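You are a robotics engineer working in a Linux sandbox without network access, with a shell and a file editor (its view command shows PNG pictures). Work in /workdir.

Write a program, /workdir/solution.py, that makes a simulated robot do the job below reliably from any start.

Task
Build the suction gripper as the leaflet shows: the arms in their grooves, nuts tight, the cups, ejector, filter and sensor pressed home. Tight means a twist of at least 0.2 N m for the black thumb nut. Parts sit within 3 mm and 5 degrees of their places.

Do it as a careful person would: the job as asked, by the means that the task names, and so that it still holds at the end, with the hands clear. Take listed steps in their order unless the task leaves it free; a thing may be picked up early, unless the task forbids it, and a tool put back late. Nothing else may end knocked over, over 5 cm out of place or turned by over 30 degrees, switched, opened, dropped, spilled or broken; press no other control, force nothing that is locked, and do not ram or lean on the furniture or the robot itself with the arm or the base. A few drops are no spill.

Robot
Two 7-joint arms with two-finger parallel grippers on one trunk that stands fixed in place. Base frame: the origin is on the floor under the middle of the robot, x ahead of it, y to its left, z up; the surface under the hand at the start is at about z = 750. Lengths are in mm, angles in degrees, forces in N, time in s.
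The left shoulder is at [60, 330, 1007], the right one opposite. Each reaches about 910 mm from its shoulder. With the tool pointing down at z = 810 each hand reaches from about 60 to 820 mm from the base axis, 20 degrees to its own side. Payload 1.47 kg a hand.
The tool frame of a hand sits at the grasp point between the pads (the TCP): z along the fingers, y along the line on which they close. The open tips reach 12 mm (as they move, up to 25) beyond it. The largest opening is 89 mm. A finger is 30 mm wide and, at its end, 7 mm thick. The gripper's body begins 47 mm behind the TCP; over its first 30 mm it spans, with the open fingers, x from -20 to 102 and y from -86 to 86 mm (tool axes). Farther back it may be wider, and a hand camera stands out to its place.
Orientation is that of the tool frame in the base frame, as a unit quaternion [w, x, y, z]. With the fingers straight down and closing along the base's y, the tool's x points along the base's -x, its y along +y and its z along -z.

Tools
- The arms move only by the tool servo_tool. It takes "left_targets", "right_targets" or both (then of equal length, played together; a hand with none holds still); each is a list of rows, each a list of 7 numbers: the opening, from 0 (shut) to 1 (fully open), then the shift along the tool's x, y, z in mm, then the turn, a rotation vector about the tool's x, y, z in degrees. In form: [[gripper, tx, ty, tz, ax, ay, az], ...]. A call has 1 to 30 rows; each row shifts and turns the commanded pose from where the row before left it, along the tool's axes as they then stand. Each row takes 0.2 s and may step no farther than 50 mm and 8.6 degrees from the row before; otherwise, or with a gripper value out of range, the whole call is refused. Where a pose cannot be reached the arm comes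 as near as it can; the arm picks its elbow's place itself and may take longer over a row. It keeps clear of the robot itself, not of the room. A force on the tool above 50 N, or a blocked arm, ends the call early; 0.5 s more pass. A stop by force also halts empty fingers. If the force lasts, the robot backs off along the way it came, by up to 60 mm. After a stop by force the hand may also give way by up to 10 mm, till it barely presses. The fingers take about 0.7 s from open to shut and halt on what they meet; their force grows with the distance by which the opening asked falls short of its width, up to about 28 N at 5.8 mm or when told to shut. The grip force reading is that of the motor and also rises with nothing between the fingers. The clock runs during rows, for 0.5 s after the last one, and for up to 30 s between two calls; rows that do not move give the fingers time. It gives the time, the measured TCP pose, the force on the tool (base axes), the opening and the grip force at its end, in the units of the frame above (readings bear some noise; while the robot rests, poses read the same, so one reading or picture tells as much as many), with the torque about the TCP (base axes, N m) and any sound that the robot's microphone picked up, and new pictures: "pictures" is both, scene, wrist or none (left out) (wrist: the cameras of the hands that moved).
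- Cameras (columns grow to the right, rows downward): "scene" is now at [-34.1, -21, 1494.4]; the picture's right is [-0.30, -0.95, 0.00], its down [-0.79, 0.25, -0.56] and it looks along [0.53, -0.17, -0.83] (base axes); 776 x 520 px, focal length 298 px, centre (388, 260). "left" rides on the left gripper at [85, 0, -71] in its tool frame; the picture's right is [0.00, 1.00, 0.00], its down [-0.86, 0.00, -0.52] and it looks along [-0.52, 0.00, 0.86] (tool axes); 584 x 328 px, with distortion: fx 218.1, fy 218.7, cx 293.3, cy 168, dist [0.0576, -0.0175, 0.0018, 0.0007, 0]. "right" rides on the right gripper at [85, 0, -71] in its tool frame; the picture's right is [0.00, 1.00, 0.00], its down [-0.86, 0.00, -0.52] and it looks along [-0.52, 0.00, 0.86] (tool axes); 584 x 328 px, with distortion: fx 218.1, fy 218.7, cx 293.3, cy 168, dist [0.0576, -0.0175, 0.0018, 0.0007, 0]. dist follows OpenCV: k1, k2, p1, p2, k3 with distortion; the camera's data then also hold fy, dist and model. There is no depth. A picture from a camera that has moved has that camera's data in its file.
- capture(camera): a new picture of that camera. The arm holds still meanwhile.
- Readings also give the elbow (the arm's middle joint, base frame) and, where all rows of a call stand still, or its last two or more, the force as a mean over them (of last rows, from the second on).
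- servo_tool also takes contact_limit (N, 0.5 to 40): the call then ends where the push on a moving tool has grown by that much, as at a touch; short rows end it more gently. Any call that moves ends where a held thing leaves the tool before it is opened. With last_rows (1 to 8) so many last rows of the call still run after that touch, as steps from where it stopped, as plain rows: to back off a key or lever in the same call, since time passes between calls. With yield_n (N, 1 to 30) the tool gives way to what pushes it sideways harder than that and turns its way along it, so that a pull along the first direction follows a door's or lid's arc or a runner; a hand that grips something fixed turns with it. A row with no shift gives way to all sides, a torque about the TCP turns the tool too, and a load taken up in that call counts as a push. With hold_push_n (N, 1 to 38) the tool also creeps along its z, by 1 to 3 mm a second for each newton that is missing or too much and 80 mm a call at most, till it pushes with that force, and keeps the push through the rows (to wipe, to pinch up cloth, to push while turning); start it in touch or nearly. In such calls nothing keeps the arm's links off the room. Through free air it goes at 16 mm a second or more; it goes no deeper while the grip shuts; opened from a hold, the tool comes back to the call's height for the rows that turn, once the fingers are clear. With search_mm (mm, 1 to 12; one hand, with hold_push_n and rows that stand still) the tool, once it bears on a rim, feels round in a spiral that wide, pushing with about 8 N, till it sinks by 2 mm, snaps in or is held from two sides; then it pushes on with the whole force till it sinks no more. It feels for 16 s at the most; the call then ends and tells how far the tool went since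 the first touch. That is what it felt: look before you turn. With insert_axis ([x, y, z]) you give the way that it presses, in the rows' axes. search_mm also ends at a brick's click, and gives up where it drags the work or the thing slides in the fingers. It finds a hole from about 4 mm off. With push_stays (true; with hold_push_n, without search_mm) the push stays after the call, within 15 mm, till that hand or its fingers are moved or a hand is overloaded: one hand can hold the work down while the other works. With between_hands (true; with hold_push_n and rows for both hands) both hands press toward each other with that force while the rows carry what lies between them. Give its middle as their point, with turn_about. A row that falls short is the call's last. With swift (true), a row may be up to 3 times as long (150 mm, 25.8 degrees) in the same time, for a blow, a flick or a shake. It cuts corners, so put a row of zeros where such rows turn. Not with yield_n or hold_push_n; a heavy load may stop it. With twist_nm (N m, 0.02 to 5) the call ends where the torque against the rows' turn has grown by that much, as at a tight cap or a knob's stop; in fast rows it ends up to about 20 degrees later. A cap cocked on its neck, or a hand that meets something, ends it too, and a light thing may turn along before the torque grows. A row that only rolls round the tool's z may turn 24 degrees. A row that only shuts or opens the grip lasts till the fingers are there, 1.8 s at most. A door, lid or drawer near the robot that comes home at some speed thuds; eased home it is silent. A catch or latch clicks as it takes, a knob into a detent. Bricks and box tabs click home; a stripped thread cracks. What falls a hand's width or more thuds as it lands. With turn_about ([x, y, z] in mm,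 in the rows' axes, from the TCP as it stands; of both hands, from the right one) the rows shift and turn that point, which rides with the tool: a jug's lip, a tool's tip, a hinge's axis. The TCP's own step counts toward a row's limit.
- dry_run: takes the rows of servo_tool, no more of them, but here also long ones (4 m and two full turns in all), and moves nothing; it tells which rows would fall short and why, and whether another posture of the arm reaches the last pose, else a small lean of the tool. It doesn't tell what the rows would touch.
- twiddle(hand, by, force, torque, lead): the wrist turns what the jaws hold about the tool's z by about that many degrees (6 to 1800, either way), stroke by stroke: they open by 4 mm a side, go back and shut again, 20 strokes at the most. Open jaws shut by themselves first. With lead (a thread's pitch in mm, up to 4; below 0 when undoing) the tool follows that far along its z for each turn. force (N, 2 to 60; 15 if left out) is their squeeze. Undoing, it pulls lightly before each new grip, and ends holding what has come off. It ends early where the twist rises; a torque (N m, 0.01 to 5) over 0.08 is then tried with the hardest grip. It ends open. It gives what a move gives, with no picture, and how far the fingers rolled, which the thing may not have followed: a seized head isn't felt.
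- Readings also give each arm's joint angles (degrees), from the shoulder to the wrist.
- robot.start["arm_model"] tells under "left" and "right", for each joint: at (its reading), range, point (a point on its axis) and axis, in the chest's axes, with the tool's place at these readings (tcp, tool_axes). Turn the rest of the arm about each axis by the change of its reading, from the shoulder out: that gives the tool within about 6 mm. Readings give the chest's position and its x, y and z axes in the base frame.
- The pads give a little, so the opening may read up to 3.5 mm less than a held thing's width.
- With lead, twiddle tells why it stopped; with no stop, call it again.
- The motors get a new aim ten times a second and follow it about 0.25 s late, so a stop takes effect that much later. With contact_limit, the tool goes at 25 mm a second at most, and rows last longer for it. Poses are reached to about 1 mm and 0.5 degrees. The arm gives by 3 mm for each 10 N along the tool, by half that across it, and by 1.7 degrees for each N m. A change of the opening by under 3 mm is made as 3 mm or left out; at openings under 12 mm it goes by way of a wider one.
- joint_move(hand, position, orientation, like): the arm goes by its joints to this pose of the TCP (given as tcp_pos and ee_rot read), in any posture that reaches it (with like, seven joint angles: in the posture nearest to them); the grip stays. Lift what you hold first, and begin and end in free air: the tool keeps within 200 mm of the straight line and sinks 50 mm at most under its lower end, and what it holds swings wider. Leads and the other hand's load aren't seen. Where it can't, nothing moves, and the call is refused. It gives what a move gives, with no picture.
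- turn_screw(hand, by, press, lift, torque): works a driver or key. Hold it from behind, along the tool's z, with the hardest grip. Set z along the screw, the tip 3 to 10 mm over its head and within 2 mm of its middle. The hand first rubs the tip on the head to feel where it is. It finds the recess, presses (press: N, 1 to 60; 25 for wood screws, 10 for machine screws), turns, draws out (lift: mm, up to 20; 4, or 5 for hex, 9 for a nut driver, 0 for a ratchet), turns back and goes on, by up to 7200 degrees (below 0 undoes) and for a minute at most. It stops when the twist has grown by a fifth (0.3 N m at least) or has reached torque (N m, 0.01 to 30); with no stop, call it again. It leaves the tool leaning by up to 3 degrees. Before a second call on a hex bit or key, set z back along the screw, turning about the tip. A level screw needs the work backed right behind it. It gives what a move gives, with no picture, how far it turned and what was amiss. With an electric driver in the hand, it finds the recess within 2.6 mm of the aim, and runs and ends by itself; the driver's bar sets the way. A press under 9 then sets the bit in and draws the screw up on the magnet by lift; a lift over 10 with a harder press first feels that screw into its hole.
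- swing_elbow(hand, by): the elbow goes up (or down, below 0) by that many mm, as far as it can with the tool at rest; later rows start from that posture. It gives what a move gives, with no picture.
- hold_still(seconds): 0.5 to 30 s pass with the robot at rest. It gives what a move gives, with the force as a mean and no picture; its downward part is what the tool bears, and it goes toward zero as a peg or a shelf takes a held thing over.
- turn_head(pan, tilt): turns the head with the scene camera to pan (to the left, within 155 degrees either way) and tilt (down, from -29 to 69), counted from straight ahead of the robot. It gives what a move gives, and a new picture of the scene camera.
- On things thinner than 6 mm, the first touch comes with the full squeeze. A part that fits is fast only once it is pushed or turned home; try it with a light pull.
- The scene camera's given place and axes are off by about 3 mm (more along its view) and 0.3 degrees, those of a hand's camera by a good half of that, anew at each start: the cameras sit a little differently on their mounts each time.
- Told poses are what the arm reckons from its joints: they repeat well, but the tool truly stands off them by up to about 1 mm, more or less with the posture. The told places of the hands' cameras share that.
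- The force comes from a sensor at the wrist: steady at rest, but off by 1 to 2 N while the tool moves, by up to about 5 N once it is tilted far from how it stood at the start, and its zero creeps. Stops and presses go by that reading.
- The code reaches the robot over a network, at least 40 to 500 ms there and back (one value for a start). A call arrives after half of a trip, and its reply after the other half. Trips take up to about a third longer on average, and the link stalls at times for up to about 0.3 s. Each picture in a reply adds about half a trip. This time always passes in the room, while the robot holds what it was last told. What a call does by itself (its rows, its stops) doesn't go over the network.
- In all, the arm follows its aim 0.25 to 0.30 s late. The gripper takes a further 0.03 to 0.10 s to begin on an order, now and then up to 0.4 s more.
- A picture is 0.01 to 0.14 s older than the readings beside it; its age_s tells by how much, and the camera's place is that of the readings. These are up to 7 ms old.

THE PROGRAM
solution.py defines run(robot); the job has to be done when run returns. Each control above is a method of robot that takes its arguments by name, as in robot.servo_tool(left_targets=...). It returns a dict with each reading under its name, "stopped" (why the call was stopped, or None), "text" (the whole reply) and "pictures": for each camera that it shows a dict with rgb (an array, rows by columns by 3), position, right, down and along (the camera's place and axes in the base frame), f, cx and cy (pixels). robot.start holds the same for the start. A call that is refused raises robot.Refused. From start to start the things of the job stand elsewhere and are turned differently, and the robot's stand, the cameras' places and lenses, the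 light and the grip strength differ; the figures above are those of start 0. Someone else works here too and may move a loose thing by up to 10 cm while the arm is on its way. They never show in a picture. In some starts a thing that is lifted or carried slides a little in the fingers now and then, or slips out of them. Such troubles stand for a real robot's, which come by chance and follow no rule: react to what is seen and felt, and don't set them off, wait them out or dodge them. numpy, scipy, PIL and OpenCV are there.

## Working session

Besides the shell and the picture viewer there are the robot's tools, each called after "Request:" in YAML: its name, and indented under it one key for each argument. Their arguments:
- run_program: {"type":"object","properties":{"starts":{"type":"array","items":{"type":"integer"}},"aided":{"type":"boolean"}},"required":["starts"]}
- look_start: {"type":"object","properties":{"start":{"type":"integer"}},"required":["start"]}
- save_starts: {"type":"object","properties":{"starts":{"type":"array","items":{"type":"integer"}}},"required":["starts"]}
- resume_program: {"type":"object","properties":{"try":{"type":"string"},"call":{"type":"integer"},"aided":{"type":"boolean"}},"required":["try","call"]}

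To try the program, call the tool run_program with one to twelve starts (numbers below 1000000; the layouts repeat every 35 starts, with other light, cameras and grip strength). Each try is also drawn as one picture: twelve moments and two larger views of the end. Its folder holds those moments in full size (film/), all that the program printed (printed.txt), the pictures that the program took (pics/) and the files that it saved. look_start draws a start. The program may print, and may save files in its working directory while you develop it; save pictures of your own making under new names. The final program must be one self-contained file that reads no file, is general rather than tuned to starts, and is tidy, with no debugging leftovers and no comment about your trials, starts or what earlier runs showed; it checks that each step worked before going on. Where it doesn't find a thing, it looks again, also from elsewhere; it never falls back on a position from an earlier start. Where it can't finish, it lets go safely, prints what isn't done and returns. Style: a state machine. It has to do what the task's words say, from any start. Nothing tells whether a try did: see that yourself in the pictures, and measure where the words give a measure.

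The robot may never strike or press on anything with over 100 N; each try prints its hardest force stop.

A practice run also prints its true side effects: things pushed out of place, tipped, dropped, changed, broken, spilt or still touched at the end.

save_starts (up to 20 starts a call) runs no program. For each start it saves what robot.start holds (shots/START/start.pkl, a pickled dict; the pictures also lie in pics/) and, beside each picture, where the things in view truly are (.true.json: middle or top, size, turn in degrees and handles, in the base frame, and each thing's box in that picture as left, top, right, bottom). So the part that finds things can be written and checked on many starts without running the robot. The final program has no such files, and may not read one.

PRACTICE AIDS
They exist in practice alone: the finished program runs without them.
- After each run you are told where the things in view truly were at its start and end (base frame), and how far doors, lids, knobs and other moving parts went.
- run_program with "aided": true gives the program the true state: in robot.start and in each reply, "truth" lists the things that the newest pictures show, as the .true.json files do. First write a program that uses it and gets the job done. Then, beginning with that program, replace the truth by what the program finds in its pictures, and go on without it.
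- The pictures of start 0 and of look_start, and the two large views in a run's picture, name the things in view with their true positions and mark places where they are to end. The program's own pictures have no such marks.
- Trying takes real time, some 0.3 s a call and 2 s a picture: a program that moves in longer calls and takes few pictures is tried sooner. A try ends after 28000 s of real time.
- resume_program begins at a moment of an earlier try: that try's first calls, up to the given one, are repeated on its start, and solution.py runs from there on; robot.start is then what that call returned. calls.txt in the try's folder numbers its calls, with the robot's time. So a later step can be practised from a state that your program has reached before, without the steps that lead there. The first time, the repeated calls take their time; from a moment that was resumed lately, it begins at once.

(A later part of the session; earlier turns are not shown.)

```bash
cd /workdir && cat src/c_hands.py src/d_vision.py
```

```text
# ---------------------------------------------------------------- the robot

SHOULDER = {'left': vec(60, 330, 1007), 'right': vec(60, -330, 1007)}
JOINT_SIGNS = {'left': vec(-1, 1, -1, 1, -1, 1, -1), 'right': np.ones(7)}
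JOINT_LOW, JOINT_HIGH = vec(-175, -116, -175, -3, -175, -95, -175), vec(175, 118, 175, 181, 175, 178, 175)
UPPER_ARM, FOREARM, WRIST = vec(52.5, 0, 293), vec(-77.5, 0, 342.5), vec(-76, 0, 246.8)
FLANGE = spin(2, 180)
DOWN = spin(1, 180)
ARM_STYLES = ((0, 1), (25, 1), (-25, 1), (50, 1), (-50, 1), (0, -1), (30, -1), (-30, -1))


def forward(side, joints):
    """The tool's pose, the elbow and the wrist at these joint angles."""
    q = np.moveaxis(joints * JOINT_SIGNS[side], -1, 0)
    upper = spin(2, q[0]) @ spin(1, q[1]) @ spin(2, q[2])
    fore = upper @ spin(1, q[3])
    hand = fore @ spin(2, q[4]) @ spin(1, q[5])
    elbow = SHOULDER[side] + upper @ UPPER_ARM
    wrist = elbow + fore @ FOREARM
    return Pose(hand @ spin(2, q[6]) @ FLANGE, wrist + hand @ WRIST), elbow, wrist


def posture(side, tool, style):
    """Joint angles for the tool's poses with the elbow's swing and the wrist's side of style, and how
    awkward they are: inf where the arm can't take them with room to spare."""
    swing, flip = np.radians(style[0]), style[1]
    upper_length, fore_length = norm(UPPER_ARM), norm(FOREARM)
    offset = np.degrees(np.arctan2(UPPER_ARM[0], UPPER_ARM[2]) - np.arctan2(FOREARM[0], FOREARM[2]))
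    z = tool.axis
    centre = tool.pos - WRIST[2] * z - SHOULDER[side]
    along = unit(centre) - 0.3 * Z
    for _ in range(12):
        y = flip * unit(np.cross(along, z))
        wrist = centre - WRIST[0] * np.cross(y, z)
        span, out = norm(wrist), unit(wrist)
        cosine = (span ** 2 - upper_length ** 2 - fore_length ** 2) / (2 * upper_length * fore_length)
        bend = np.degrees(np.arccos(np.clip(cosine, -1, 1))) + offset
        chord = UPPER_ARM + spin(1, bend) @ FOREARM
        level = unit(np.cross(Z, out))
        hinge = np.cos(swing) * level + np.sin(swing) * np.cross(out, level)
        upper = np.stack([np.cross(hinge, out), hinge, out], -1) @ spin(1, -bearing(chord[..., (2, 0)]))
        fore = upper @ spin(1, bend)
        along = fore[..., 2]
    hand = np.stack([np.cross(y, z), y, z], -1)
    m, n = transposed(fore) @ hand, transposed(hand) @ tool.rot @ FLANGE
    sign = np.where(dot(upper[..., :2, 2], out[..., :2]) >= 0, 1.0, -1.0)
    joints = JOINT_SIGNS[side] * np.degrees(np.stack([
        np.arctan2(sign * upper[..., 1, 2], sign * upper[..., 0, 2]),
        sign * np.arccos(np.clip(upper[..., 2, 2], -1, 1)),
        np.arctan2(sign * upper[..., 2, 1], -sign * upper[..., 2, 0]), np.radians(bend),
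        np.arctan2(-m[..., 0, 1], m[..., 1, 1]), np.arctan2(-m[..., 2, 0], m[..., 2, 2]),
        np.arctan2(n[..., 1, 0], n[..., 0, 0])], -1))
    slack = upper_length + fore_length - span
    room = np.minimum(joints - JOINT_LOW, JOINT_HIGH - joints).min(-1)
    cost = (abs(style[0]) / 12 + 4 * (flip < 0) + np.maximum(25 - slack, 0) ** 2 / 60
            + np.maximum(35 - room, 0) / 5 + np.maximum(15 - abs(joints[..., 5]), 0) / 5 + abs(joints[..., 6]) / 120)
    reached = (slack > 3) & (room > 10) & (norm(forward(side, joints)[0].pos - tool.pos) < 1)
    return joints, np.where(reached, cost, np.inf)


def best_posture(side, tools, rise=0.0):
    """For an array of poses: the least awkward joint angles from which the tool can also rise, their style and cost."""
    joints, styles, costs = np.zeros((len(tools), 7)), np.zeros(len(tools), int), np.full(len(tools), np.inf)
    near = norm(tools.pos - WRIST[2] * tools.axis - SHOULDER[side]) < norm(UPPER_ARM) + norm(FOREARM) - WRIST[0]
    for number, style in enumerate(ARM_STYLES):
        todo = np.flatnonzero(near & (costs > 2 + abs(style[0]) / 12 + 4 * (style[1] < 0)))
        if len(todo):
            found, cost = posture(side, tools[todo], style)
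            if rise:
                raised, cost_raised = posture(side, tools[todo].shifted(rise * Z), style)
                cost = np.where(abs(raised - found).max(-1) < 40, np.maximum(cost, cost_raised), np.inf)
            better = cost < costs[todo]
            joints[todo[better]], styles[todo[better]], costs[todo[better]] = found[better], number, cost[better]
    return joints, styles, costs


class Mishap(Exception):
    """A step went otherwise than planned."""


class Link:
    """The connection to the robot, with its newest readings."""

    def __init__(self, robot):
        self.robot, self.reply = robot, robot.start

    def call(self, name, **arguments):
        try:
            reply = getattr(self.robot, name)(**arguments)
        except self.robot.Refused as refusal:
            raise Mishap(f'{name} was refused: {refusal}') from refusal
        if 'left_tcp_pos' in reply:
            self.reply = reply
        return reply


class Hand:
    """One arm with its gripper. Rows go from the commanded pose, which is tracked in aim."""

    def __init__(self, link, side):
        self.link, self.side = link, side
        self.aim, self.opening = self.pose, FULL_OPENING
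        self.camera, self.tint = CAMERA_MOUNT, np.zeros(3)

    def _read(self, name):
        return np.array(self.link.reply[f'{self.side}_{name}'], float)

    @property
    def pose(self):
        return Pose(Rotation.from_quat(np.roll(self._read('ee_rot'), -1)).as_matrix(), self._read('tcp_pos'))

    @property
    def joints(self):
        return self._read('joint angles')

    @property
    def width(self):
        return float(self._read('grip_width'))

    @property
    def force(self):
        return self._read('force')

    @property
    def compliance(self):
        """How far the tool gives way to a force, in mm for each N."""
        joints, axis = self.joints, self.pose.axis
        lever = (forward(self.side, joints + 0.1 * np.eye(7))[0].pos - forward(self.side, joints)[0].pos) / np.radians(0.1)
        return 0.85e-6 * lever.T @ lever + 0.15 * (np.eye(3) + np.outer(axis, axis))

    def rows_to(self, goal, stride):
        shift, twist = goal.pos - self.aim.pos, turn_of(self.aim.rot.T @ goal.rot)
        count = int(max(1, np.ceil(norm(shift) / stride), np.ceil(norm(twist) / 6)))
        frames = self.aim.rot @ turn(np.arange(count)[:, None] * twist / count)
        return [[self.opening / FULL_OPENING, *(shift @ frame / count).tolist(), *(twist / count).tolist()]
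                for frame in frames]

    def servo(self, rows, **options):
        return self.link.call('servo_tool', **{f'{self.side}_targets': rows}, **options)

    def move(self, goal, opening=None, stride=30.0, **options):
        """Goes straight toward goal and gives the reply of the last call, which may tell of a stop."""
        if opening is not None:
            self.opening = float(np.clip(opening, 0, FULL_OPENING))
        start, rows = self.aim, self.rows_to(goal, stride)
        for first in range(0, len(rows), 30):
            reply = self.servo(rows[first:first + 30], **options)
            if reply['stopped'] and "on the row's line" in reply['text']:
                way = unit(goal.pos - start.pos)
                self.aim = Pose(goal.rot, start.pos + way * dot(self.pose.pos - start.pos, way))
                return reply
            if reply['stopped'] or 'out of reach' in reply['text']:
                self.aim = self.pose
                return reply
        self.aim = goal
        return reply

    def go(self, goal, opening=None, stride=30.0, **options):
        """Goes straight to goal through free air."""
        for _ in range(2):
            reply = self.move(goal, opening, stride, **options)
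            if reply['stopped']:
                raise Mishap(f'the {self.side} hand was stopped: {reply["stopped"]}')
            if norm(self.pose.pos - goal.pos) < 2.2 and norm(turn_of(self.pose.rot.T @ goal.rot)) < 1.5:
                return
            self.aim = self.pose
        raise Mishap(f'the {self.side} hand fell short of its aim')

    def set_opening(self, opening):
        return self.move(self.aim, opening)

    def swing(self, goal, joints):
        """Goes to goal by the joints."""
        quaternion = np.roll(Rotation.from_matrix(np.array(goal.rot)).as_quat(), 1)
        reply = self.link.call('joint_move', hand=self.side, position=goal.pos.tolist(),
                               orientation=quaternion.tolist(), like=joints.tolist())
        if reply['stopped'] or norm(self.pose.pos - goal.pos) > 8:
            self.aim = self.pose
            raise Mishap(f'the {self.side} arm was stopped on its way: {reply["stopped"]}')
        self.aim = goal


# ---------------------------------------------------------------- pictures

# How each material looks under balanced light, once lit and once shaded: share, then mean and spread of
# log brightness, log red/green and log blue/green, and how the last two change with the first. In hundredths.
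COLOURS = np.array([
#COLOURS
]).reshape(-1, 2, 9) / 100
DARK = 10.0
EDGE_WORTH = 5.0
VARIED = (OTHER, STEEL, PAPER, CLOTH)


def colour_features(rgb):
    red, green, blue = np.moveaxis(np.log(rgb + np.float32(DARK)), -1, 0)
    return (red + green + blue) / 3, red - green, blue - green


def usual_rgb(material):
    bright, red, blue = np.moveaxis(COLOURS[material, 0, 1:4], -1, 0)
    return np.exp((bright - (red + blue) / 3)[..., None] + np.stack([red, 0 * red, blue], -1)) - DARK


def likeness(material, features):
    """Log density of the pixels' colours for a material."""
    best = np.full(features[0].shape, -np.inf, np.float32)
    for row in COLOURS[material].astype(np.float32):
        (share,), mean, spread, slope = np.split(row, (1, 4, 7))
        bright = features[0] - mean[0]
        off = (bright / spread[0]) ** 2
        for i in (1, 2):
            off += ((features[i] - mean[i] - slope[i - 1] * bright) / spread[i]) ** 2
        best = np.maximum(best, np.log(share / spread.prod()) - 2.76 - 5.5 * np.log1p(off / 8))
    return best


@functools.lru_cache(maxsize=None)
def straightening(lens, distortion, focal, size):
    fx, fy, cx, cy = lens
    return cv2.initUndistortRectifyMap(
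        np.array([[fx, 0, cx], [0, fy, cy], [0, 0, 1]]), np.array(distortion), None,
        np.array([[focal, 0, cx], [0, focal, cy], [0, 0, 1]]), size, cv2.CV_32FC1)


@functools.lru_cache(maxsize=4)
def smoothed(view):
    return cv2.GaussianBlur(view.rgb.astype(np.float32), (0, 0), 0.6)


def crisp(rgb):
    """The picture with each pixel of a blurred edge given the colour of the edge's nearer side."""
    image = cv2.GaussianBlur(rgb.astype(np.float32), (0, 0), 0.6)
    across_x, across_y = cv2.Sobel(image, -1, 1, 0), cv2.Sobel(image, -1, 0, 1)
    way = np.arctan2(2 * dot(across_x, across_y), dot(across_x, across_x) - dot(across_y, across_y)) / 2
    pixels = np.moveaxis(np.indices(way.shape, np.float32)[::-1], 0, -1)
    one, other = (cv2.remap(image, pixels + reach * np.dstack([np.cos(way), np.sin(way)]), None, cv2.INTER_LINEAR,
                            borderMode=cv2.BORDER_REPLICATE) - image for reach in (1.5, -1.5))
    nearer = np.where((norm(one) < norm(other))[..., None], one, other)
    return np.round(image + nearer * (dot(one, other) < 0)[..., None]).astype(np.uint8)


class View:
    """A hand camera's picture, freed of its distortion."""

    def __init__(self, hand, picture):
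        left, _, right = np.linalg.svd(np.stack([picture['right'], picture['down'], picture['along']], 1))
        self.hand, self.width = hand, hand.width
        self.tool = Pose(left @ right, picture['position']) @ CAMERA_MOUNT.inverse()
        self.focal, self.centre = 1.05 * picture['f'], vec(picture['cx'], picture['cy']) - 0.5
        self.size = np.array(picture['rgb'].shape[1::-1])
        lens = (picture['f'], picture.get('fy', picture['f']), *self.centre)
        maps = straightening(lens, tuple(picture.get('dist', np.zeros(5))), self.focal, tuple(self.size.tolist()))
        self.rgb = cv2.remap(np.ascontiguousarray(picture['rgb']), *maps, cv2.INTER_CUBIC,
                             borderMode=cv2.BORDER_REPLICATE)
        self.crisp, self.gain = crisp(self.rgb), np.ones(3, np.float32)

    @property
    def camera(self):
        return self.tool @ self.hand.camera

    @property
    def smooth(self):
        return smoothed(self)

    def project(self, points):
        """Pixels and depths of points."""
        camera = self.camera
        local = (points - camera.pos) @ camera.rot
        return self.focal * local[..., :2] / np.maximum(local[..., 2:], 5) + self.centre, local[..., 2]

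    def rays(self, pixels):
        """The way from the camera through each pixel, for each mm of depth."""
        rot = self.camera.rot
        return (pixels - self.centre) / self.focal @ rot[:, :2].T + rot[:, 2]

    def frames(self, pixels, border=0):
        return ((pixels >= border) & (pixels <= self.size - 1 - border)).all(-1)

    def sample(self, image, pixels, how=cv2.INTER_LINEAR):
        return cv2.remap(image, pixels.astype(np.float32), None, how)

    def balance(self, things):
        """Sets the colour gains that give the table and the board their usual colours."""
        patch = Patch(self, things, step=6)
        ratio = np.log(usual_rgb(patch.material) / np.maximum(self.rgb[patch.window], 5))
        level, board, plain = ratio.mean(-1), patch.material == BOARD, np.isin(patch.material, (TABLE, BOARD))
        if board.sum() > 300:
            self.hand.tint = np.median((ratio - level[..., None])[board], 0)
        if plain.sum() > 100:
            self.gain = np.exp(np.percentile(level[plain], 40) + self.hand.tint).astype(np.float32)


class Patch:
    """A part of a view, with the depth and the material that the known things give each of its pixels."""

    def __init__(self, view, things, around=None, step=1, jaws_hide=True):
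        self.view, self.step = view, step
        self.low, high = np.zeros(2, int), view.size
        if around is not None:
            pixels, _ = view.project(around)
            self.low = np.clip(pixels.min(0), 0, view.size - 1).astype(int)
            high = np.clip(pixels.max(0) + 1, self.low + 1, view.size).astype(int)
        self.window = np.s_[self.low[1]:high[1]:step, self.low[0]:high[0]:step]
        self.pixels = np.stack(np.meshgrid(*[np.arange(a, b, step) for a, b in zip(self.low, high)]), -1)
        self.eye, self.rays = view.camera.pos, view.rays(self.pixels).astype(np.float32)
        self.depth = np.full(self.pixels.shape[:2], np.inf, np.float32)
        self.material = np.full(self.depth.shape, OTHER, np.uint8)
        for solid, pose in things + [(jaws(round(view.width)), view.tool)] * jaws_hide:
            self.paint(solid, pose)

    def paint(self, solid, pose):
        pixels, depths = self.view.project(pose(solid.corners))
        cells = (pixels - self.low) / self.step
        cut = (depths.min(1) < 5)[:, None]
        size = self.depth.shape[::-1]
        lows = np.clip(np.where(cut, 0, cells.min(1)), 0, size).astype(int)
        highs = np.clip(np.where(cut, size, cells.max(1) + 1), 0, size).astype(int)
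        for piece in np.flatnonzero((highs > lows).all(1) & (depths.max(1) > 5)):
            box = np.s_[lows[piece, 1]:highs[piece, 1], lows[piece, 0]:highs[piece, 0]]
            depth = solid.cast(pose, self.eye, self.rays[box].reshape(-1, 3), [piece])[0].reshape(self.depth[box].shape)
            self.material[box][depth < self.depth[box]] = solid.material[piece]
            self.depth[box] = np.minimum(depth, self.depth[box])

    def look_up(self, image, pixels):
        cells = np.clip(np.round((pixels - self.low) / self.step).astype(int), 0, np.array(image.shape[1::-1]) - 1)
        return image[cells[..., 1], cells[..., 0]]

    def features(self):
        return colour_features(self.view.crisp[self.window] * self.view.gain)

    def likeness(self):
        return np.array([likeness(material, self.features) for material in range(len(COLOURS))])

    def nearest(self):
        """The least depth of the known things round each pixel."""
        return cv2.erode(np.minimum(self.depth, 1e4), np.ones((3, 3), np.uint8))

    def expected(self):
        """How well the known things in and next to each pixel, or else anything unknown, account for its colour."""
        best = self.likeness.max(0) - 3
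        reach = np.ones((5, 5) if self.step == 1 else (3, 3), np.uint8)
        for material in np.unique(self.material):
            near = cv2.dilate((self.material == material).view(np.uint8), reach) > 0
            np.maximum(best, self.likeness[material], out=best, where=near)
        return best

    def evidence(self, material):
        """How much better this material accounts for each pixel than the known things do."""
        return np.maximum(self.likeness[material] - self.expected, -3)


class Witness:
    """Tells how well a solid at given poses accounts for what a view shows round some place."""

    def __init__(self, view, things, solid, around, budget):
        pixels, _ = view.project(around)
        outline = cv2.convexHull(np.clip(pixels, -view.size, 2 * view.size).astype(np.float32))
        step = int(np.clip(np.sqrt(cv2.contourArea(outline) / budget) + 0.5, 1, 6))
        patch = Patch(view, things, around, step)
        inside = np.zeros(patch.depth.shape, np.uint8)
        cv2.fillConvexPoly(inside, np.round((outline - patch.low) / step).astype(np.int32), 1)
        inside = inside > 0
        self.solid, self.eye, self.area = solid, patch.eye, step * step
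        self.rays, self.nearest = patch.rays[inside], patch.nearest[inside] + 12
        self.evidence = np.repeat([patch.evidence(material)[inside] for material in solid.material], 3, 0)
        number = np.where(inside, np.cumsum(inside).reshape(inside.shape) - 1, -1)
        pairs = np.c_[np.r_[number[1:].ravel(), number[:, 1:].ravel()], np.r_[number[:-1].ravel(), number[:, :-1].ravel()]]
        self.one, self.other = pairs[pairs.min(1) >= 0].T
        shade = np.log(view.smooth[patch.window][inside] + 2 * DARK)
        contrast = norm(shade[self.one] - shade[self.other])
        self.edges = (EDGE_WORTH / step * (contrast / (contrast + 0.06 * step ** 0.5) - 0.55)).astype(np.float32)

    def judge(self, poses):
        """The evidence of colours and edges summed over the pixels that the solid would show in, and the
        number of pixels that it would cover."""
        depth, faces = self.solid.cast(poses, self.eye, self.rays)
        covered, seen = np.isfinite(depth), depth < self.nearest
        colours = (self.evidence[faces, np.arange(len(self.rays))] * seen).sum(-1)
        faces = (faces + 1) * seen
        edges = (faces[..., self.one] != faces[..., self.other]) @ self.edges
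        return (colours + edges) * self.area, covered.sum(-1) * self.area


def trace_edges(patch, solid, pose, reach):
    """Looks for the solid's edges up to reach pixels from where they should show. For each edge point that
    should show it gives the point, how its pixel moves across the edge with it, the offset found and a weight."""
    view, camera = patch.view, patch.view.camera
    points, tangents = solid.edges(pose.inverse()(camera.pos))
    points, tangents = pose(points), tangents @ pose.rot.T
    pixels, depths = view.project(points)
    keep = view.frames(pixels, 4) & (depths > 20)
    points, tangents, pixels, depths = points[keep], tangents[keep], pixels[keep], depths[keep]
    normals = unit(view.project(points + 0.1 * tangents)[0] - pixels)[:, ::-1] * (1, -1)
    probes = pixels + vec(0, 0.7, -0.7)[:, None, None] * normals
    own, faces = solid.cast(pose, camera.pos, view.rays(probes.reshape(-1, 2)))
    own, material = own.reshape(3, -1), solid.material[faces.reshape(3, -1) // 3]
    material = np.where(np.isfinite(own), material, patch.look_up(patch.material, probes))
    own = np.minimum(own, 1e4)
    hidden = patch.look_up(patch.nearest, pixels + vec(0, 1.5, -1.5)[:, None, None] * normals).min(0) < depths - 5
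    keep = ~hidden & (own[0] > depths - 2.3) & ((material[1] != material[2]) | (abs(own[1] - own[2]) > 4))
    if not keep.any():
        return np.zeros((0, 3)), np.zeros((0, 3)), np.zeros(0), np.zeros(0)
    points, pixels, depths, normals, sides = points[keep], pixels[keep], depths[keep], normals[keep], material[1:, keep]

    steps = np.arange(-reach - 0.5, reach + 0.6, 0.5)
    profile = view.sample(view.smooth, pixels[:, None] + steps[:, None] * normals[:, None], cv2.INTER_CUBIC) * view.gain
    change, steps = profile[:, 2:] - profile[:, :-2], steps[1:-1]
    contrast = usual_rgb(sides[0]) - usual_rgb(sides[1])
    foreseen = (norm(contrast) > 70) & ~np.isin(sides, VARIED).any(0)
    strength = np.where(foreseen[:, None], dot(change, unit(contrast)[:, None]), norm(change))
    peak = np.clip((strength * np.exp(-0.5 * (steps / reach) ** 2)).argmax(1), 1, len(steps) - 2)
    before, top, after = (strength[np.arange(len(peak)), peak + k] for k in (-1, 0, 1))
    offsets = steps[peak] + 0.5 * np.clip(0.5 * (before - after) / np.minimum(before - 2 * top + after, -1e-6), -1, 1)
    weights = np.minimum(top / 30, 1) * ((top >= np.maximum(before, after) - 1) & (top > 7))
    slope = np.c_[view.focal * normals, -dot(pixels - view.centre, normals)] / depths[:, None]
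    return points, slope @ camera.rot.T, offsets, weights


class Fit:
    """A rigid group of (solid, place) whose pose is to be fitted to the edges in some patches. spread is the
    doubt about it, three shifts and three turns along the axes of frame. A carried group rides with the tool."""

    def __init__(self, members, pose, spread, patches=(), frame=None, carried=False):
        self.members, self.patches, self.carried = members, patches, carried
        self.frame = pose if frame is None else frame
        self.local = self.frame.inverse() @ pose
        self.spread, self.moved = np.array(spread, float), np.zeros(6)
        self.support = 0.0

    @property
    def pose(self):
        return self.frame @ Pose(turn(self.moved[3:]), self.moved[:3]) @ self.local

    def lever(self, points, slopes, base):
        frame = base @ self.frame
        return np.c_[slopes @ frame.rot, np.radians(np.cross(points - frame(self.moved[:3]), slopes) @ frame.rot)]

    def solved(self, reaches=(4, 3, 2, 2)):
        fit_edges([self], reaches)
        return self


def fit_edges(fits, reaches, cameras=None):
    """Moves the fits, and those of the hands' cameras if given, till the edges meet those in the pictures."""
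    cameras = cameras or {}
    every = [*fits, *cameras.values()]
    columns = {fit: np.s_[6 * i:6 * i + 6] for i, fit in enumerate(every)}
    stiffness = np.concatenate([fit.spread for fit in every]) ** -2
    for reach in reaches:
        normal, pull = np.diag(stiffness), -stiffness * np.concatenate([fit.moved for fit in every])
        for fit in fits:
            found = [np.zeros(0, bool)]
            for patch, (solid, place) in itertools.product(fit.patches, fit.members):
                view = patch.view
                base = view.tool if fit.carried else Pose()
                points, slopes, offsets, weights = trace_edges(patch, solid, base @ fit.pose @ place, reach)
                found.append((weights > 0) & (abs(offsets) < 1))
                lever = np.zeros((len(points), len(pull)))
                lever[:, columns[fit]] = fit.lever(points, slopes, base)
                if view.hand in cameras:
                    lever[:, columns[cameras[view.hand]]] = -cameras[view.hand].lever(points, slopes, view.tool)
                weights = 2 * weights / (1 + (offsets / (0.2 * reach)) ** 2) / (1 + len(points) / 400)
                normal += lever.T @ (lever * weights[:, None])
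                pull += lever.T @ (weights * offsets)
            found = np.concatenate(found)
            fit.support = found.sum() / max(len(found), 20)
        step = np.linalg.solve(normal, pull)
        for fit in every:
            fit.moved += step[columns[fit]]
        for hand, fit in cameras.items():
            hand.camera = fit.pose
```

```bash
cd /workdir && cat src/e_world.py
```

```text
# ---------------------------------------------------------------- the world as it is known

class Relief:
    """The heights of things over the table, in square cells."""
    CELL, CORNER, SHAPE = 2.0, vec(100, -1000), (520, 1000)

    def __init__(self, heights):
        self.heights = heights

    @classmethod
    def level(cls, height):
        return cls(np.full(cls.SHAPE, height, np.float32))

    def cells(self, points):
        rows, columns = (np.clip(((points[..., i] - self.CORNER[i]) / self.CELL).astype(np.int32), 0, self.SHAPE[i] - 1)
                         for i in (0, 1))
        return rows * self.SHAPE[1] + columns

    def plus(self, things):
        heights = self.heights.copy()
        for solid, pose in things:
            points = pose(solid.skin(1.4))
            np.maximum.at(heights.ravel(), self.cells(points), points[:, 2].astype(np.float32))
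        return Relief(heights)

    def widened(self, by):
        size = 2 * round(by / self.CELL) + 1
        shape = cv2.MORPH_ELLIPSE if size < 12 else cv2.MORPH_RECT
        return Relief(cv2.dilate(self.heights, cv2.getStructuringElement(shape, (size, size))))

    def gaps(self, points):
        """How far each point is above the relief."""
        return points[..., 2] - self.heights.ravel()[self.cells(points)]


class Chart:
    """What several views show on level planes, in the cells of a frame, and where shapes fit it."""
    CELL = 4.0

    def __init__(self, patches, frame, xs, ys):
        self.patches, self.frame, self.corner = patches, frame, vec(xs[0], ys[0])
        xs, ys = np.arange(*xs, self.CELL), np.arange(*ys, self.CELL)
        self.points = grid(xs, ys, [0]).reshape(len(xs), len(ys), 3)

    def layer(self, height, image_of):
        total, weight = np.zeros(self.points.shape[:2]), np.full(self.points.shape[:2], 0.15)
        for patch in self.patches:
            pixels, depths = patch.view.project(self.frame(self.points + height * Z))
            seen = patch.view.frames(pixels) & (depths > 20) & (patch.look_up(patch.nearest, pixels) > depths - 25)
            worth = seen * (300 / np.maximum(depths, 200)) ** 2
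            total += worth * patch.view.sample(image_of(patch), (pixels - patch.low) / patch.step)
            weight += worth
        return (total / weight).astype(np.float32)

    def evidence(self, height, material):
        return self.layer(height, lambda patch: patch.evidence(material))

    def places(self, shapes, yaws, apart=20):
        """Yields (score, pose) for the best places of a figure, the best first. shapes pairs layers with the
        rectangles (x0, x1, y0, y1, weight) that should lie on them."""
        best, turned = np.full(self.points.shape[:2], -np.inf), np.zeros(self.points.shape[:2])
        half = max(np.hypot(np.abs(box[:2]).max(), np.abs(box[2:4]).max()) for _, boxes in shapes for box in boxes)
        line = np.arange(-(half // self.CELL), half // self.CELL + 1) * self.CELL
        for yaw in yaws:
            x, y, _ = (grid(line, line, [0]) @ spin(2, yaw)).T
            score = 0
            for layer, boxes in shapes:
                masks = [(x >= x0) & (x <= x1) & (y >= y0) & (y <= y1) for x0, x1, y0, y1, _ in boxes]
                kernel = sum(mask * box[4] / max(mask.sum(), 1) for mask, box in zip(masks, boxes))
                score = score + cv2.filter2D(layer, -1, kernel.reshape(len(line), -1), borderType=cv2.BORDER_CONSTANT)
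            turned[score > best] = yaw
            best = np.maximum(best, score)
        while True:
            cell = np.unravel_index(best.argmax(), best.shape)
            yield best[cell], self.frame @ Pose(spin(2, turned[cell]), self.points[cell])
            best[norm(self.points - self.points[cell]) < apart] = -np.inf


@dataclass(eq=False)
class Part:
    """A part whose place is known, with the views that have shown it there."""
    kind: Kind
    pose: Pose
    views: list = field(default_factory=list)
    slot: object = None
    stays_free: bool = False

    @property
    def middle(self):
        return self.pose(self.kind.solid.middle)

    @property
    def thing(self):
        return self.kind.solid, self.pose


@dataclass(eq=False)
class Slot:
    """A place for a part on the body, or on the arm in another slot."""
    name: str
    kind: Kind
    seat: Pose
    entry: float            # how far above its seat the part first meets the stud, nipple or port
    slack: float            # how far above its seat it comes to rest unless it is pressed or turned
    carrier: object = None
    part: Part = None
    place: Pose = None      # where the part was seen, in the body's frame
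    done: bool = False


def leaflet_steps():
    """The slots that each step of the leaflet fills."""
    sides = ('left', 'right', 'middle')
    arms = [Slot(f'{side} arm', kind, Pose(pos=(0, y, 67)), 27, 0)
            for side, kind, y in zip(sides, (LONG_ARM, LONG_ARM, SHORT_ARM), STUDS)]
    nuts = [Slot(f'{side} nut', NUT, Pose(pos=(0, y, 81)), 13, 5.3) for side, y in zip(sides, STUDS)]
    cups = [Slot(f'{end} cup of the {arm.name}', kind, Pose(pos=(sign * arm.kind.reach, 0, 35.7)), 9.3, 7.5, arm)
            for arm, kind in zip(arms, (BLUE_CUP, BLUE_CUP, ORANGE_CUP)) for end, sign in (('far', 1), ('near', -1))]
    fittings = [Slot(kind.name, kind, Pose(pos=(x, y, 67.4)), 10, 4.4) for kind, (x, y) in zip(FITTINGS, PORTS)]
    return [arms[:2], arms[2:], nuts, cups[:4], cups[4:], *[[slot] for slot in fittings]]


def tumbled(kind, guesses):
    """Poses from rows of the part's middle, yaw, pitch and roll."""
    rot = spin(2, guesses[..., 3]) @ spin(1, guesses[..., 4]) @ spin(0, guesses[..., 5])
    return Pose(rot, guesses[..., :3] - rot @ kind.solid.middle)


def guess_of(kind, pose):
    middle = pose(kind.solid.middle)
    if kind.is_arm:
        return np.r_[middle, Rotation.from_matrix(np.array(pose.rot)).as_euler('ZYX', degrees=True)]
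    return np.r_[middle, bearing(pose.axis), angle(pose.axis, Z), 0]


def at_rest(kind, guesses):
    """The guesses, each turned to the nearest way in which the part can lie on a level surface."""
    free, level = (5, 4) if kind.is_arm else (4, 5)
    rests = np.r_[kind.rests, np.negative(kind.rests)]
    guesses = guesses.copy()
    guesses[:, free] = rests[abs(guesses[:, free, None] - rests).argmin(1)]
    guesses[:, level] = 0
    return guesses


def bulk_of(kind):
    """The middle of what has the part's own colour."""
    return kind.solid.bounds[kind.solid.material == kind.colour].mean((0, 2))


def all_ways(kind, place):
    """Guesses for the ways in which a part may lie with its bulk at a place."""
    if kind.is_arm:
        ways = grid([bearing(place.rot[:, 0])], [0], (0, 0, 0, 20, -20, 40, -40, 55, -55, 90, -90, 90, -90))
    else:
        ways = np.r_[grid([0, 90, 180], [0, 180], [0]), grid(np.arange(0, 360, 60), [30], [0]),
                     grid(np.arange(0, 360, 24), [rest for rest in kind.rests if 0 < rest < 180], [0])]
    guesses = np.c_[np.tile(place.pos, (len(ways), 1)), ways]
    guesses[:, :3] += tumbled(kind, guesses).rot @ (kind.solid.middle - bulk_of(kind))
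    return guesses


def evolve(scores_of, guesses, scale, rounds, tidy=None):
    """The best row that is bred from the guesses. Each round keeps some rows and gives each a brood, shifted and
    turned at random by so much."""
    random = np.random.default_rng(0)
    best, scores = guesses, np.zeros(len(guesses))
    for keep, brood, shift, twist in rounds:
        best = best[np.argsort(-scores, kind='stable')[:keep]]
        rows = np.repeat(best, brood, 0)
        child = np.arange(len(rows)) % brood > 0
        noise = random.normal(size=rows.shape) * (random.random(rows.shape) < 0.65)
        rows += noise * scale * np.repeat((shift, twist), 3) * child[:, None]
        if tidy:
            tidy(rows, child[:, None] & (random.random((len(rows), 2)) < (0.45, 0.65)))
        scores = scores_of(rows).reshape(len(best), brood)
        best, scores = rows.reshape(len(best), brood, 6)[np.arange(len(best)), scores.argmax(1)], scores.max(1)
    return best[scores.argmax()]


def quality_of(witnesses, pose):
    """The mean evidence for a pose: about 2 where a part is there, under 0.5 where it isn't."""
    evidence, area = np.sum([witness.judge(pose) for witness in witnesses], 0)
    return evidence / max(area, 150)


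class World:
    """Where the board, the body and the parts are, as the pictures have shown."""
    WIDE = ((48, 7, 5.0, 10), (16, 18, 4.0, 10), (9, 26, 2.8, 7), (5, 40, 2.0, 5), (3, 50, 1.3, 3.5),
            (2, 60, 0.8, 2.2), (1, 80, 0.5, 1.4), (1, 80, 0.3, 1.0))
    NARROW = ((16, 12, 3, 3), (6, 24, 2, 2), (3, 36, 1.2, 1.2), (2, 40, 0.7, 0.7), (1, 60, 0.4, 0.4), (1, 60, 0.2, 0.2))
    WORK_AREA = (-460, 300), (-660, 660)
    THERE = 0.6

    def __init__(self):
        self.board = self.body = self.leaflet = self.floor = None
        self.bench = Relief.level(TABLE_TOP + 130)
        self.parts = []
        self.steps = leaflet_steps()
        self.slots = [slot for step in self.steps for slot in step]
        self.sockets = [Slot('socket', None, Pose(pos=(-90, y, 3)), 9, 0) for y in SOCKETS]

    def seat(self, slot):
        if slot in self.sockets:
            return self.board @ slot.seat
        if slot.carrier:
            return self.body @ (slot.carrier.place if slot.carrier.part else slot.carrier.seat) @ slot.seat
        return self.body @ slot.seat

    def mounted(self):
        return [slot for slot in self.slots if slot.part]

    def loose(self, kind=None):
        return [part for part in self.parts if part.slot not in self.slots and kind in (None, part.kind)]

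    def missing(self, kind):
        return kind.count - sum(part.kind is kind for part in self.parts)

    def put(self, part, pose, slot=None):
        """Notes that a part is at this pose now, in a slot or in none."""
        if part.slot and part.slot is not slot:
            part.slot.part, part.slot.done = None, False
        part.pose, part.slot = pose, slot
        if slot:
            slot.part, slot.place = part, self.body.inverse() @ pose

    def forget(self, part):
        self.put(part, part.pose)
        self.parts.remove(part)

    def move_body(self, pose):
        self.body = pose
        for slot in self.mounted():
            slot.part.pose = pose @ slot.place

    def things(self, without=()):
        """The known things as (solid, pose); without names parts, or the solids of the board or the body."""
        fixed = [(SURROUNDINGS, self.board), (KIT_BOARD, self.board), (LEAFLET, self.leaflet), (BODY, self.body)]
        return ([thing for thing in fixed if thing[1] is not None and thing[0] not in without]
                + [part.thing for part in self.parts if part not in without])

    def relief(self, without=()):
        return self.bench.plus(self.things([SURROUNDINGS, KIT_BOARD, LEAFLET, *without]))

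    @staticmethod
    def bareness(patch):
        """1 where the table's blue shows, -1 elsewhere."""
        return np.clip((patch.features[2] - patch.features[1] - 0.2) * 10, -1, 1)

    def find_board(self, views):
        """Looks for the board as a rectangle with bare table round it."""
        chart = Chart([Patch(view, [], step=2) for view in views], Pose(pos=(0, 0, TABLE_TOP + BOARD_THICKNESS)),
                      (200, 1000), (-750, 750))
        x0, x1, y0, y1 = PANEL[:4]
        rims = [(x0, x0 + 20, y0, y1, -1), (x0 - 20, x0, y0, y1, 1), (x1 - 20, x1, y0, y1, -1), (x1, x1 + 20, y0, y1, 1),
                (x0, x1, y0, y0 + 20, -1), (x0, x1, y0 - 20, y0, 1), (x0, x1, y1 - 20, y1, -1), (x0, x1, y1, y1 + 20, 1)]
        score, pose = next(chart.places([(chart.layer(0, self.bareness), rims)], np.arange(-20, 21, 2)))
        if score > 1.3:
            self.board = self.body = pose
        return score > 1.3

    def find_leaflet(self, views):
        """Looks behind the board for the leaflet's foot."""
        chart = Chart([Patch(view, self.things([LEAFLET]), step=2) for view in views], self.board, (130, 330), (-400, 400))
        foot = [(0, 16, -205, 205, -3), (-16, 0, -205, 205, 3), (0, 16, 215, 240, 1), (0, 16, -240, -215, 1),
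                (0, 16, 180, 205, -1), (0, 16, -205, -180, -1)]
        _, pose = next(chart.places([(chart.layer(-BOARD_THICKNESS, self.bareness), foot)], np.arange(-10, 11)))
        fit = Fit([(LEAFLET, LEAFLET_LEAN)], pose.shifted(-BOARD_THICKNESS * Z), (4, 4, 0.01, 0.01, 0.01, 1), chart.patches)
        self.leaflet = fit.solved().pose @ LEAFLET_LEAN

    def body_fit(self, views, shift, twist):
        arms = [slot for slot in self.mounted() if slot.kind.is_arm]
        rest = self.things([BODY] + [slot.part for slot in arms])
        level = Pose(self.board.rot @ spin(2, bearing(self.board.rot.T @ self.body.rot[:, 0])),
                     vec(*self.body.pos[:2], self.board.pos[2]))
        return Fit([(BODY, Pose())] + [(slot.kind.solid, slot.place) for slot in arms], level,
                   (shift, shift, 0.6, 0.1, 0.1, twist), [Patch(view, rest, step=2) for view in views])

    def follow_body(self, views):
        """Corrects the body's pose, if the views show it near there."""
        fit = self.body_fit(views, 2, 0.7).solved((7, 5, 3, 2, 2))
        if fit.support > 0.4:
            self.move_body(fit.pose)
        return fit.support > 0.4

    def find_body(self, views):
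        """Looks for the body all over the board."""
        rest = self.things([BODY] + [slot.part for slot in self.mounted()])
        chart = Chart([Patch(view, rest, step=2) for view in views], self.board, (-300, 260), (-350, 350))
        shapes = [(chart.evidence(67, SILVER), [(-16, 16, -130, 130, 2)]),
                  (chart.evidence(12, PLATE), [(30, 62, -86, 86, 1), (-50, -30, -86, 86, 1)]),
                  (chart.evidence(67, BLOCK), [(22, 40, 44, 68, 0.5), (-40, -22, 44, 68, 0.5)])]
        before = self.body
        self.move_body(next(chart.places(shapes, np.arange(-45, 46, 3)))[1])
        fit = self.body_fit(views, 5, 2).solved((5, 4, 3, 2))
        self.move_body(fit.pose if fit.support > 0.4 else before)
        return fit.support > 0.4

    def map_bench(self, views):
        """Finds the board, the body and the leaflet exactly, and how the cameras truly sit on the hands."""
        if not self.find_board(views):
            return False
        for view in views + views:
            view.balance(self.things())
        rest = self.things([KIT_BOARD])
        board = Fit([(KIT_BOARD, Pose())], self.board, (5, 5, 0.4, 0.03, 0.03, 1.5),
                    [Patch(view, rest, step=2) for view in views])
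        self.board = board.solved((8, 6, 4, 3)).pose
        if not self.find_body(views):
            return False
        body = self.body_fit(views, 5, 2)
        cameras, jaw_fits = {}, []
        for hand in dict.fromkeys(view.hand for view in views):
            cameras[hand] = Fit([], CAMERA_MOUNT, (1.2, 1.2, 2.2, 0.2, 0.2, 0.2))
            patches = [Patch(view, self.things(), step=2, jaws_hide=False) for view in views if view.hand is hand]
            jaw_fits.append(Fit([(fingers(patches[0].view.width), Pose())], Pose(), (0.2, 0.1, 0.2, 0.01, 0.01, 0.01),
                                patches[:3], carried=True))
        fit_edges([board, body, *jaw_fits], (8, 6, 4, 3, 2, 2), cameras)
        self.board, self.body = board.pose, body.pose
        self.find_leaflet(views)
        self.lay_out()
        return board.support > 0.35 and body.support > 0.35

    def lay_out(self):
        """Works out the heights of what parts can lie on, and of all that stands still."""
        table = Relief.level(self.board.pos[2] - BOARD_THICKNESS)
        self.floor = table.plus([(Solid([PANEL, *RESTS]), self.board)])
        cloths = Solid(SURROUNDINGS.boxes[1:], SURROUNDINGS.cones)
        self.bench = table.plus([(KIT_BOARD, self.board), (cloths, self.board), (LEAFLET, self.leaflet)])
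        Solid.skin.cache_clear()

    def best_views(self, views, point, count):
        """The views that show a point largest and with least in its way."""
        worth = []
        for view in views:
            pixels, depths = view.project(point + grid((-9, 9), (-9, 9), (0, 9)))
            seen = view.frames(pixels, 3) & (depths > 40)
            for solid, pose in (jaws(round(view.width)), view.tool), (BODY, self.body):
                seen &= solid.cast(pose, view.camera.pos, view.rays(pixels))[0] > depths - 15
            worth.append(seen.mean() ** 2 / depths.mean() ** 2 if seen.mean() > 0.4 else 0)
        return [views[i] for i in np.argsort(worth)[::-1][:count] if worth[i]]

    def witnesses(self, kind, poses, margin, views, part=None):
        around, things = poses(kind.solid.hull(margin)).reshape(-1, 3), self.things([part])
        return [Witness(view, things, kind.solid, around, 2200 if kind.is_arm else 1100) for view in views]

    def settle(self, kind, guesses, views, part=None, rounds=WIDE):
        """The pose near the guesses at which a loose part best accounts for the views, and its quality."""
        witnesses = self.witnesses(kind, tumbled(kind, guesses), 2 * rounds[0][2] + 2, views, part)
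        underside = kind.solid.skin(5)
        on_top = guesses[:, 2].mean() > self.board.pos[2] + 42
        floor = self.relief([part]) if on_top else self.floor.plus([(Solid(BODY.boxes[:1]), self.body)])

        def gaps_of(rows):
            return floor.gaps(tumbled(kind, rows)(underside)).min(-1)

        def tidy(rows, chosen):
            rested, dropped = chosen.T
            rows[rested] = at_rest(kind, rows[rested])
            rows[dropped, 2] -= gaps_of(rows[dropped])

        def scores_of(rows):
            total = sum(witness.judge(tumbled(kind, rows))[0] for witness in witnesses)
            askew = np.minimum(norm(at_rest(kind, rows) - rows) / 5, 1) ** 2
            gaps = gaps_of(rows)
            buried = np.maximum(-gaps - 1, 0) + np.maximum(-self.bench.gaps(rows[:, :3]), 0)
            return total - abs(total) * (0.03 * askew + 0.02 * np.log1p((gaps / 1.5) ** 2) + 0.02 * buried)

        scale = vec(1, 1, 0.7, 0.25, 0.2, 1.5) if kind.is_arm else vec(1, 1, 0.7, 1.3, 0.8, 0)
        pose = tumbled(kind, evolve(scores_of, guesses, scale, rounds, tidy))
        return pose, quality_of(witnesses, pose)

    def trace(self, part, views, frame, spread, guesses, shape=Pose()):
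        """Follows a part that is held or mounted: its pose after a move along the axes of frame, of about the
        size of spread, and the pose's quality. shape deforms the part where it stands."""
        kind, local = part.kind, frame.inverse() @ part.pose
        witnesses = self.witnesses(kind, shape @ part.pose, 4 + abs(guesses[:, :3]).max(), views, part)

        def poses_of(rows):
            return frame @ Pose(turn(rows[..., 3:]), rows[..., :3]) @ local

        def scores_of(rows):
            total = sum(witness.judge(shape @ poses_of(rows))[0] for witness in witnesses)
            return total - abs(total) * 0.01 * np.log1p((rows / spread) ** 2).sum(-1)

        row = evolve(scores_of, guesses, np.minimum(spread, (1, 1, 1, 2, 2, 2)), self.NARROW)
        pose, things = poses_of(row), self.things([part])
        patches = [Patch(view, things, pose(kind.solid.hull(8))) for view in views]
        fit = Fit([(kind.solid, pose.inverse() @ shape @ pose)], part.pose, np.maximum(spread, abs(row) / 2), patches, frame)
        fit.moved = row.copy()
        return fit.solved((2.5, 2, 2)).pose, quality_of(witnesses, shape @ pose)

    def refresh(self, part, view):
        """Corrects a loose part's pose from a close view, if that shows it near there."""
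        kind = part.kind
        bulk = Pose(part.pose.rot, part.pose(bulk_of(kind)))
        known = np.tile(guess_of(kind, part.pose), (6, 1))
        pose, quality = self.settle(kind, np.r_[known, all_ways(kind, bulk)], [view], part)
        if quality < self.THERE:
            return False
        stayed = norm(pose(bulk_of(kind)) - bulk.pos) < 6 and part.views
        part.views = [view] + (part.views[:3] if stayed else [])
        if stayed:
            pose, _ = self.settle(kind, np.r_[known[:3], np.tile(guess_of(kind, pose), (3, 1))], part.views, part, self.WIDE[3:])
        self.put(part, pose, part.slot if norm(pose.pos - part.pose.pos) < 6 else None)
        return True

    def weed(self, views):
        """Forgets the loose parts that the views show not to be at their places."""
        for part in self.loose():
            chosen = self.best_views(views, part.middle, 2)
            if chosen and quality_of(self.witnesses(part.kind, part.pose, 2, chosen, part), part.pose) < -0.5:
                self.forget(part)

    def detect(self, views, height=10):
        """Looks in the views, at about this height over the board, for the parts whose places aren't known."""
        chart = Chart([Patch(view, self.things(), step=2) for view in views], self.board, *self.WORK_AREA)
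        for kind in filter(self.missing, KINDS):
            if kind.is_arm:
                layer = np.maximum(chart.evidence(height - 6, kind.colour), chart.evidence(height + 7, kind.colour))
                half = kind.solid.high[0]
                figure = [(-half, half, -7, 7, 1), (-half, half, 18, 26, -0.15), (-half, half, -26, -18, -0.15)]
                places = chart.places([(layer, figure)], np.arange(0, 180, 4), apart=25)
            else:
                places = chart.places([(chart.evidence(height, kind.colour), [(-9, 9, -9, 9, 1)])], [0])
            found = []
            for score, place in itertools.islice(places, self.missing(kind) + 14):
                if score < (0.1 if self.missing(kind) > 0 else 0.6):
                    break
                place = place.shifted((height + 2) * Z)
                taken = [norm(part.pose(part.kind.solid.skin(5)) - place.pos).min() for part in self.parts]
                chosen = self.best_views(views, place.pos, 4)
                if min(taken, default=99) < 9 or not chosen or self.bench.gaps(place.pos) < -12:
                    continue
                pose, quality = self.settle(kind, all_ways(kind, place), chosen)
                if quality > self.THERE:
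                    found.append((quality, Part(kind, pose, chosen)))
                    self.parts.append(found[-1][1])
            for _, part in sorted(found, key=lambda pair: pair[0])[:max(0, -self.missing(kind))]:
                self.parts.remove(part)
```

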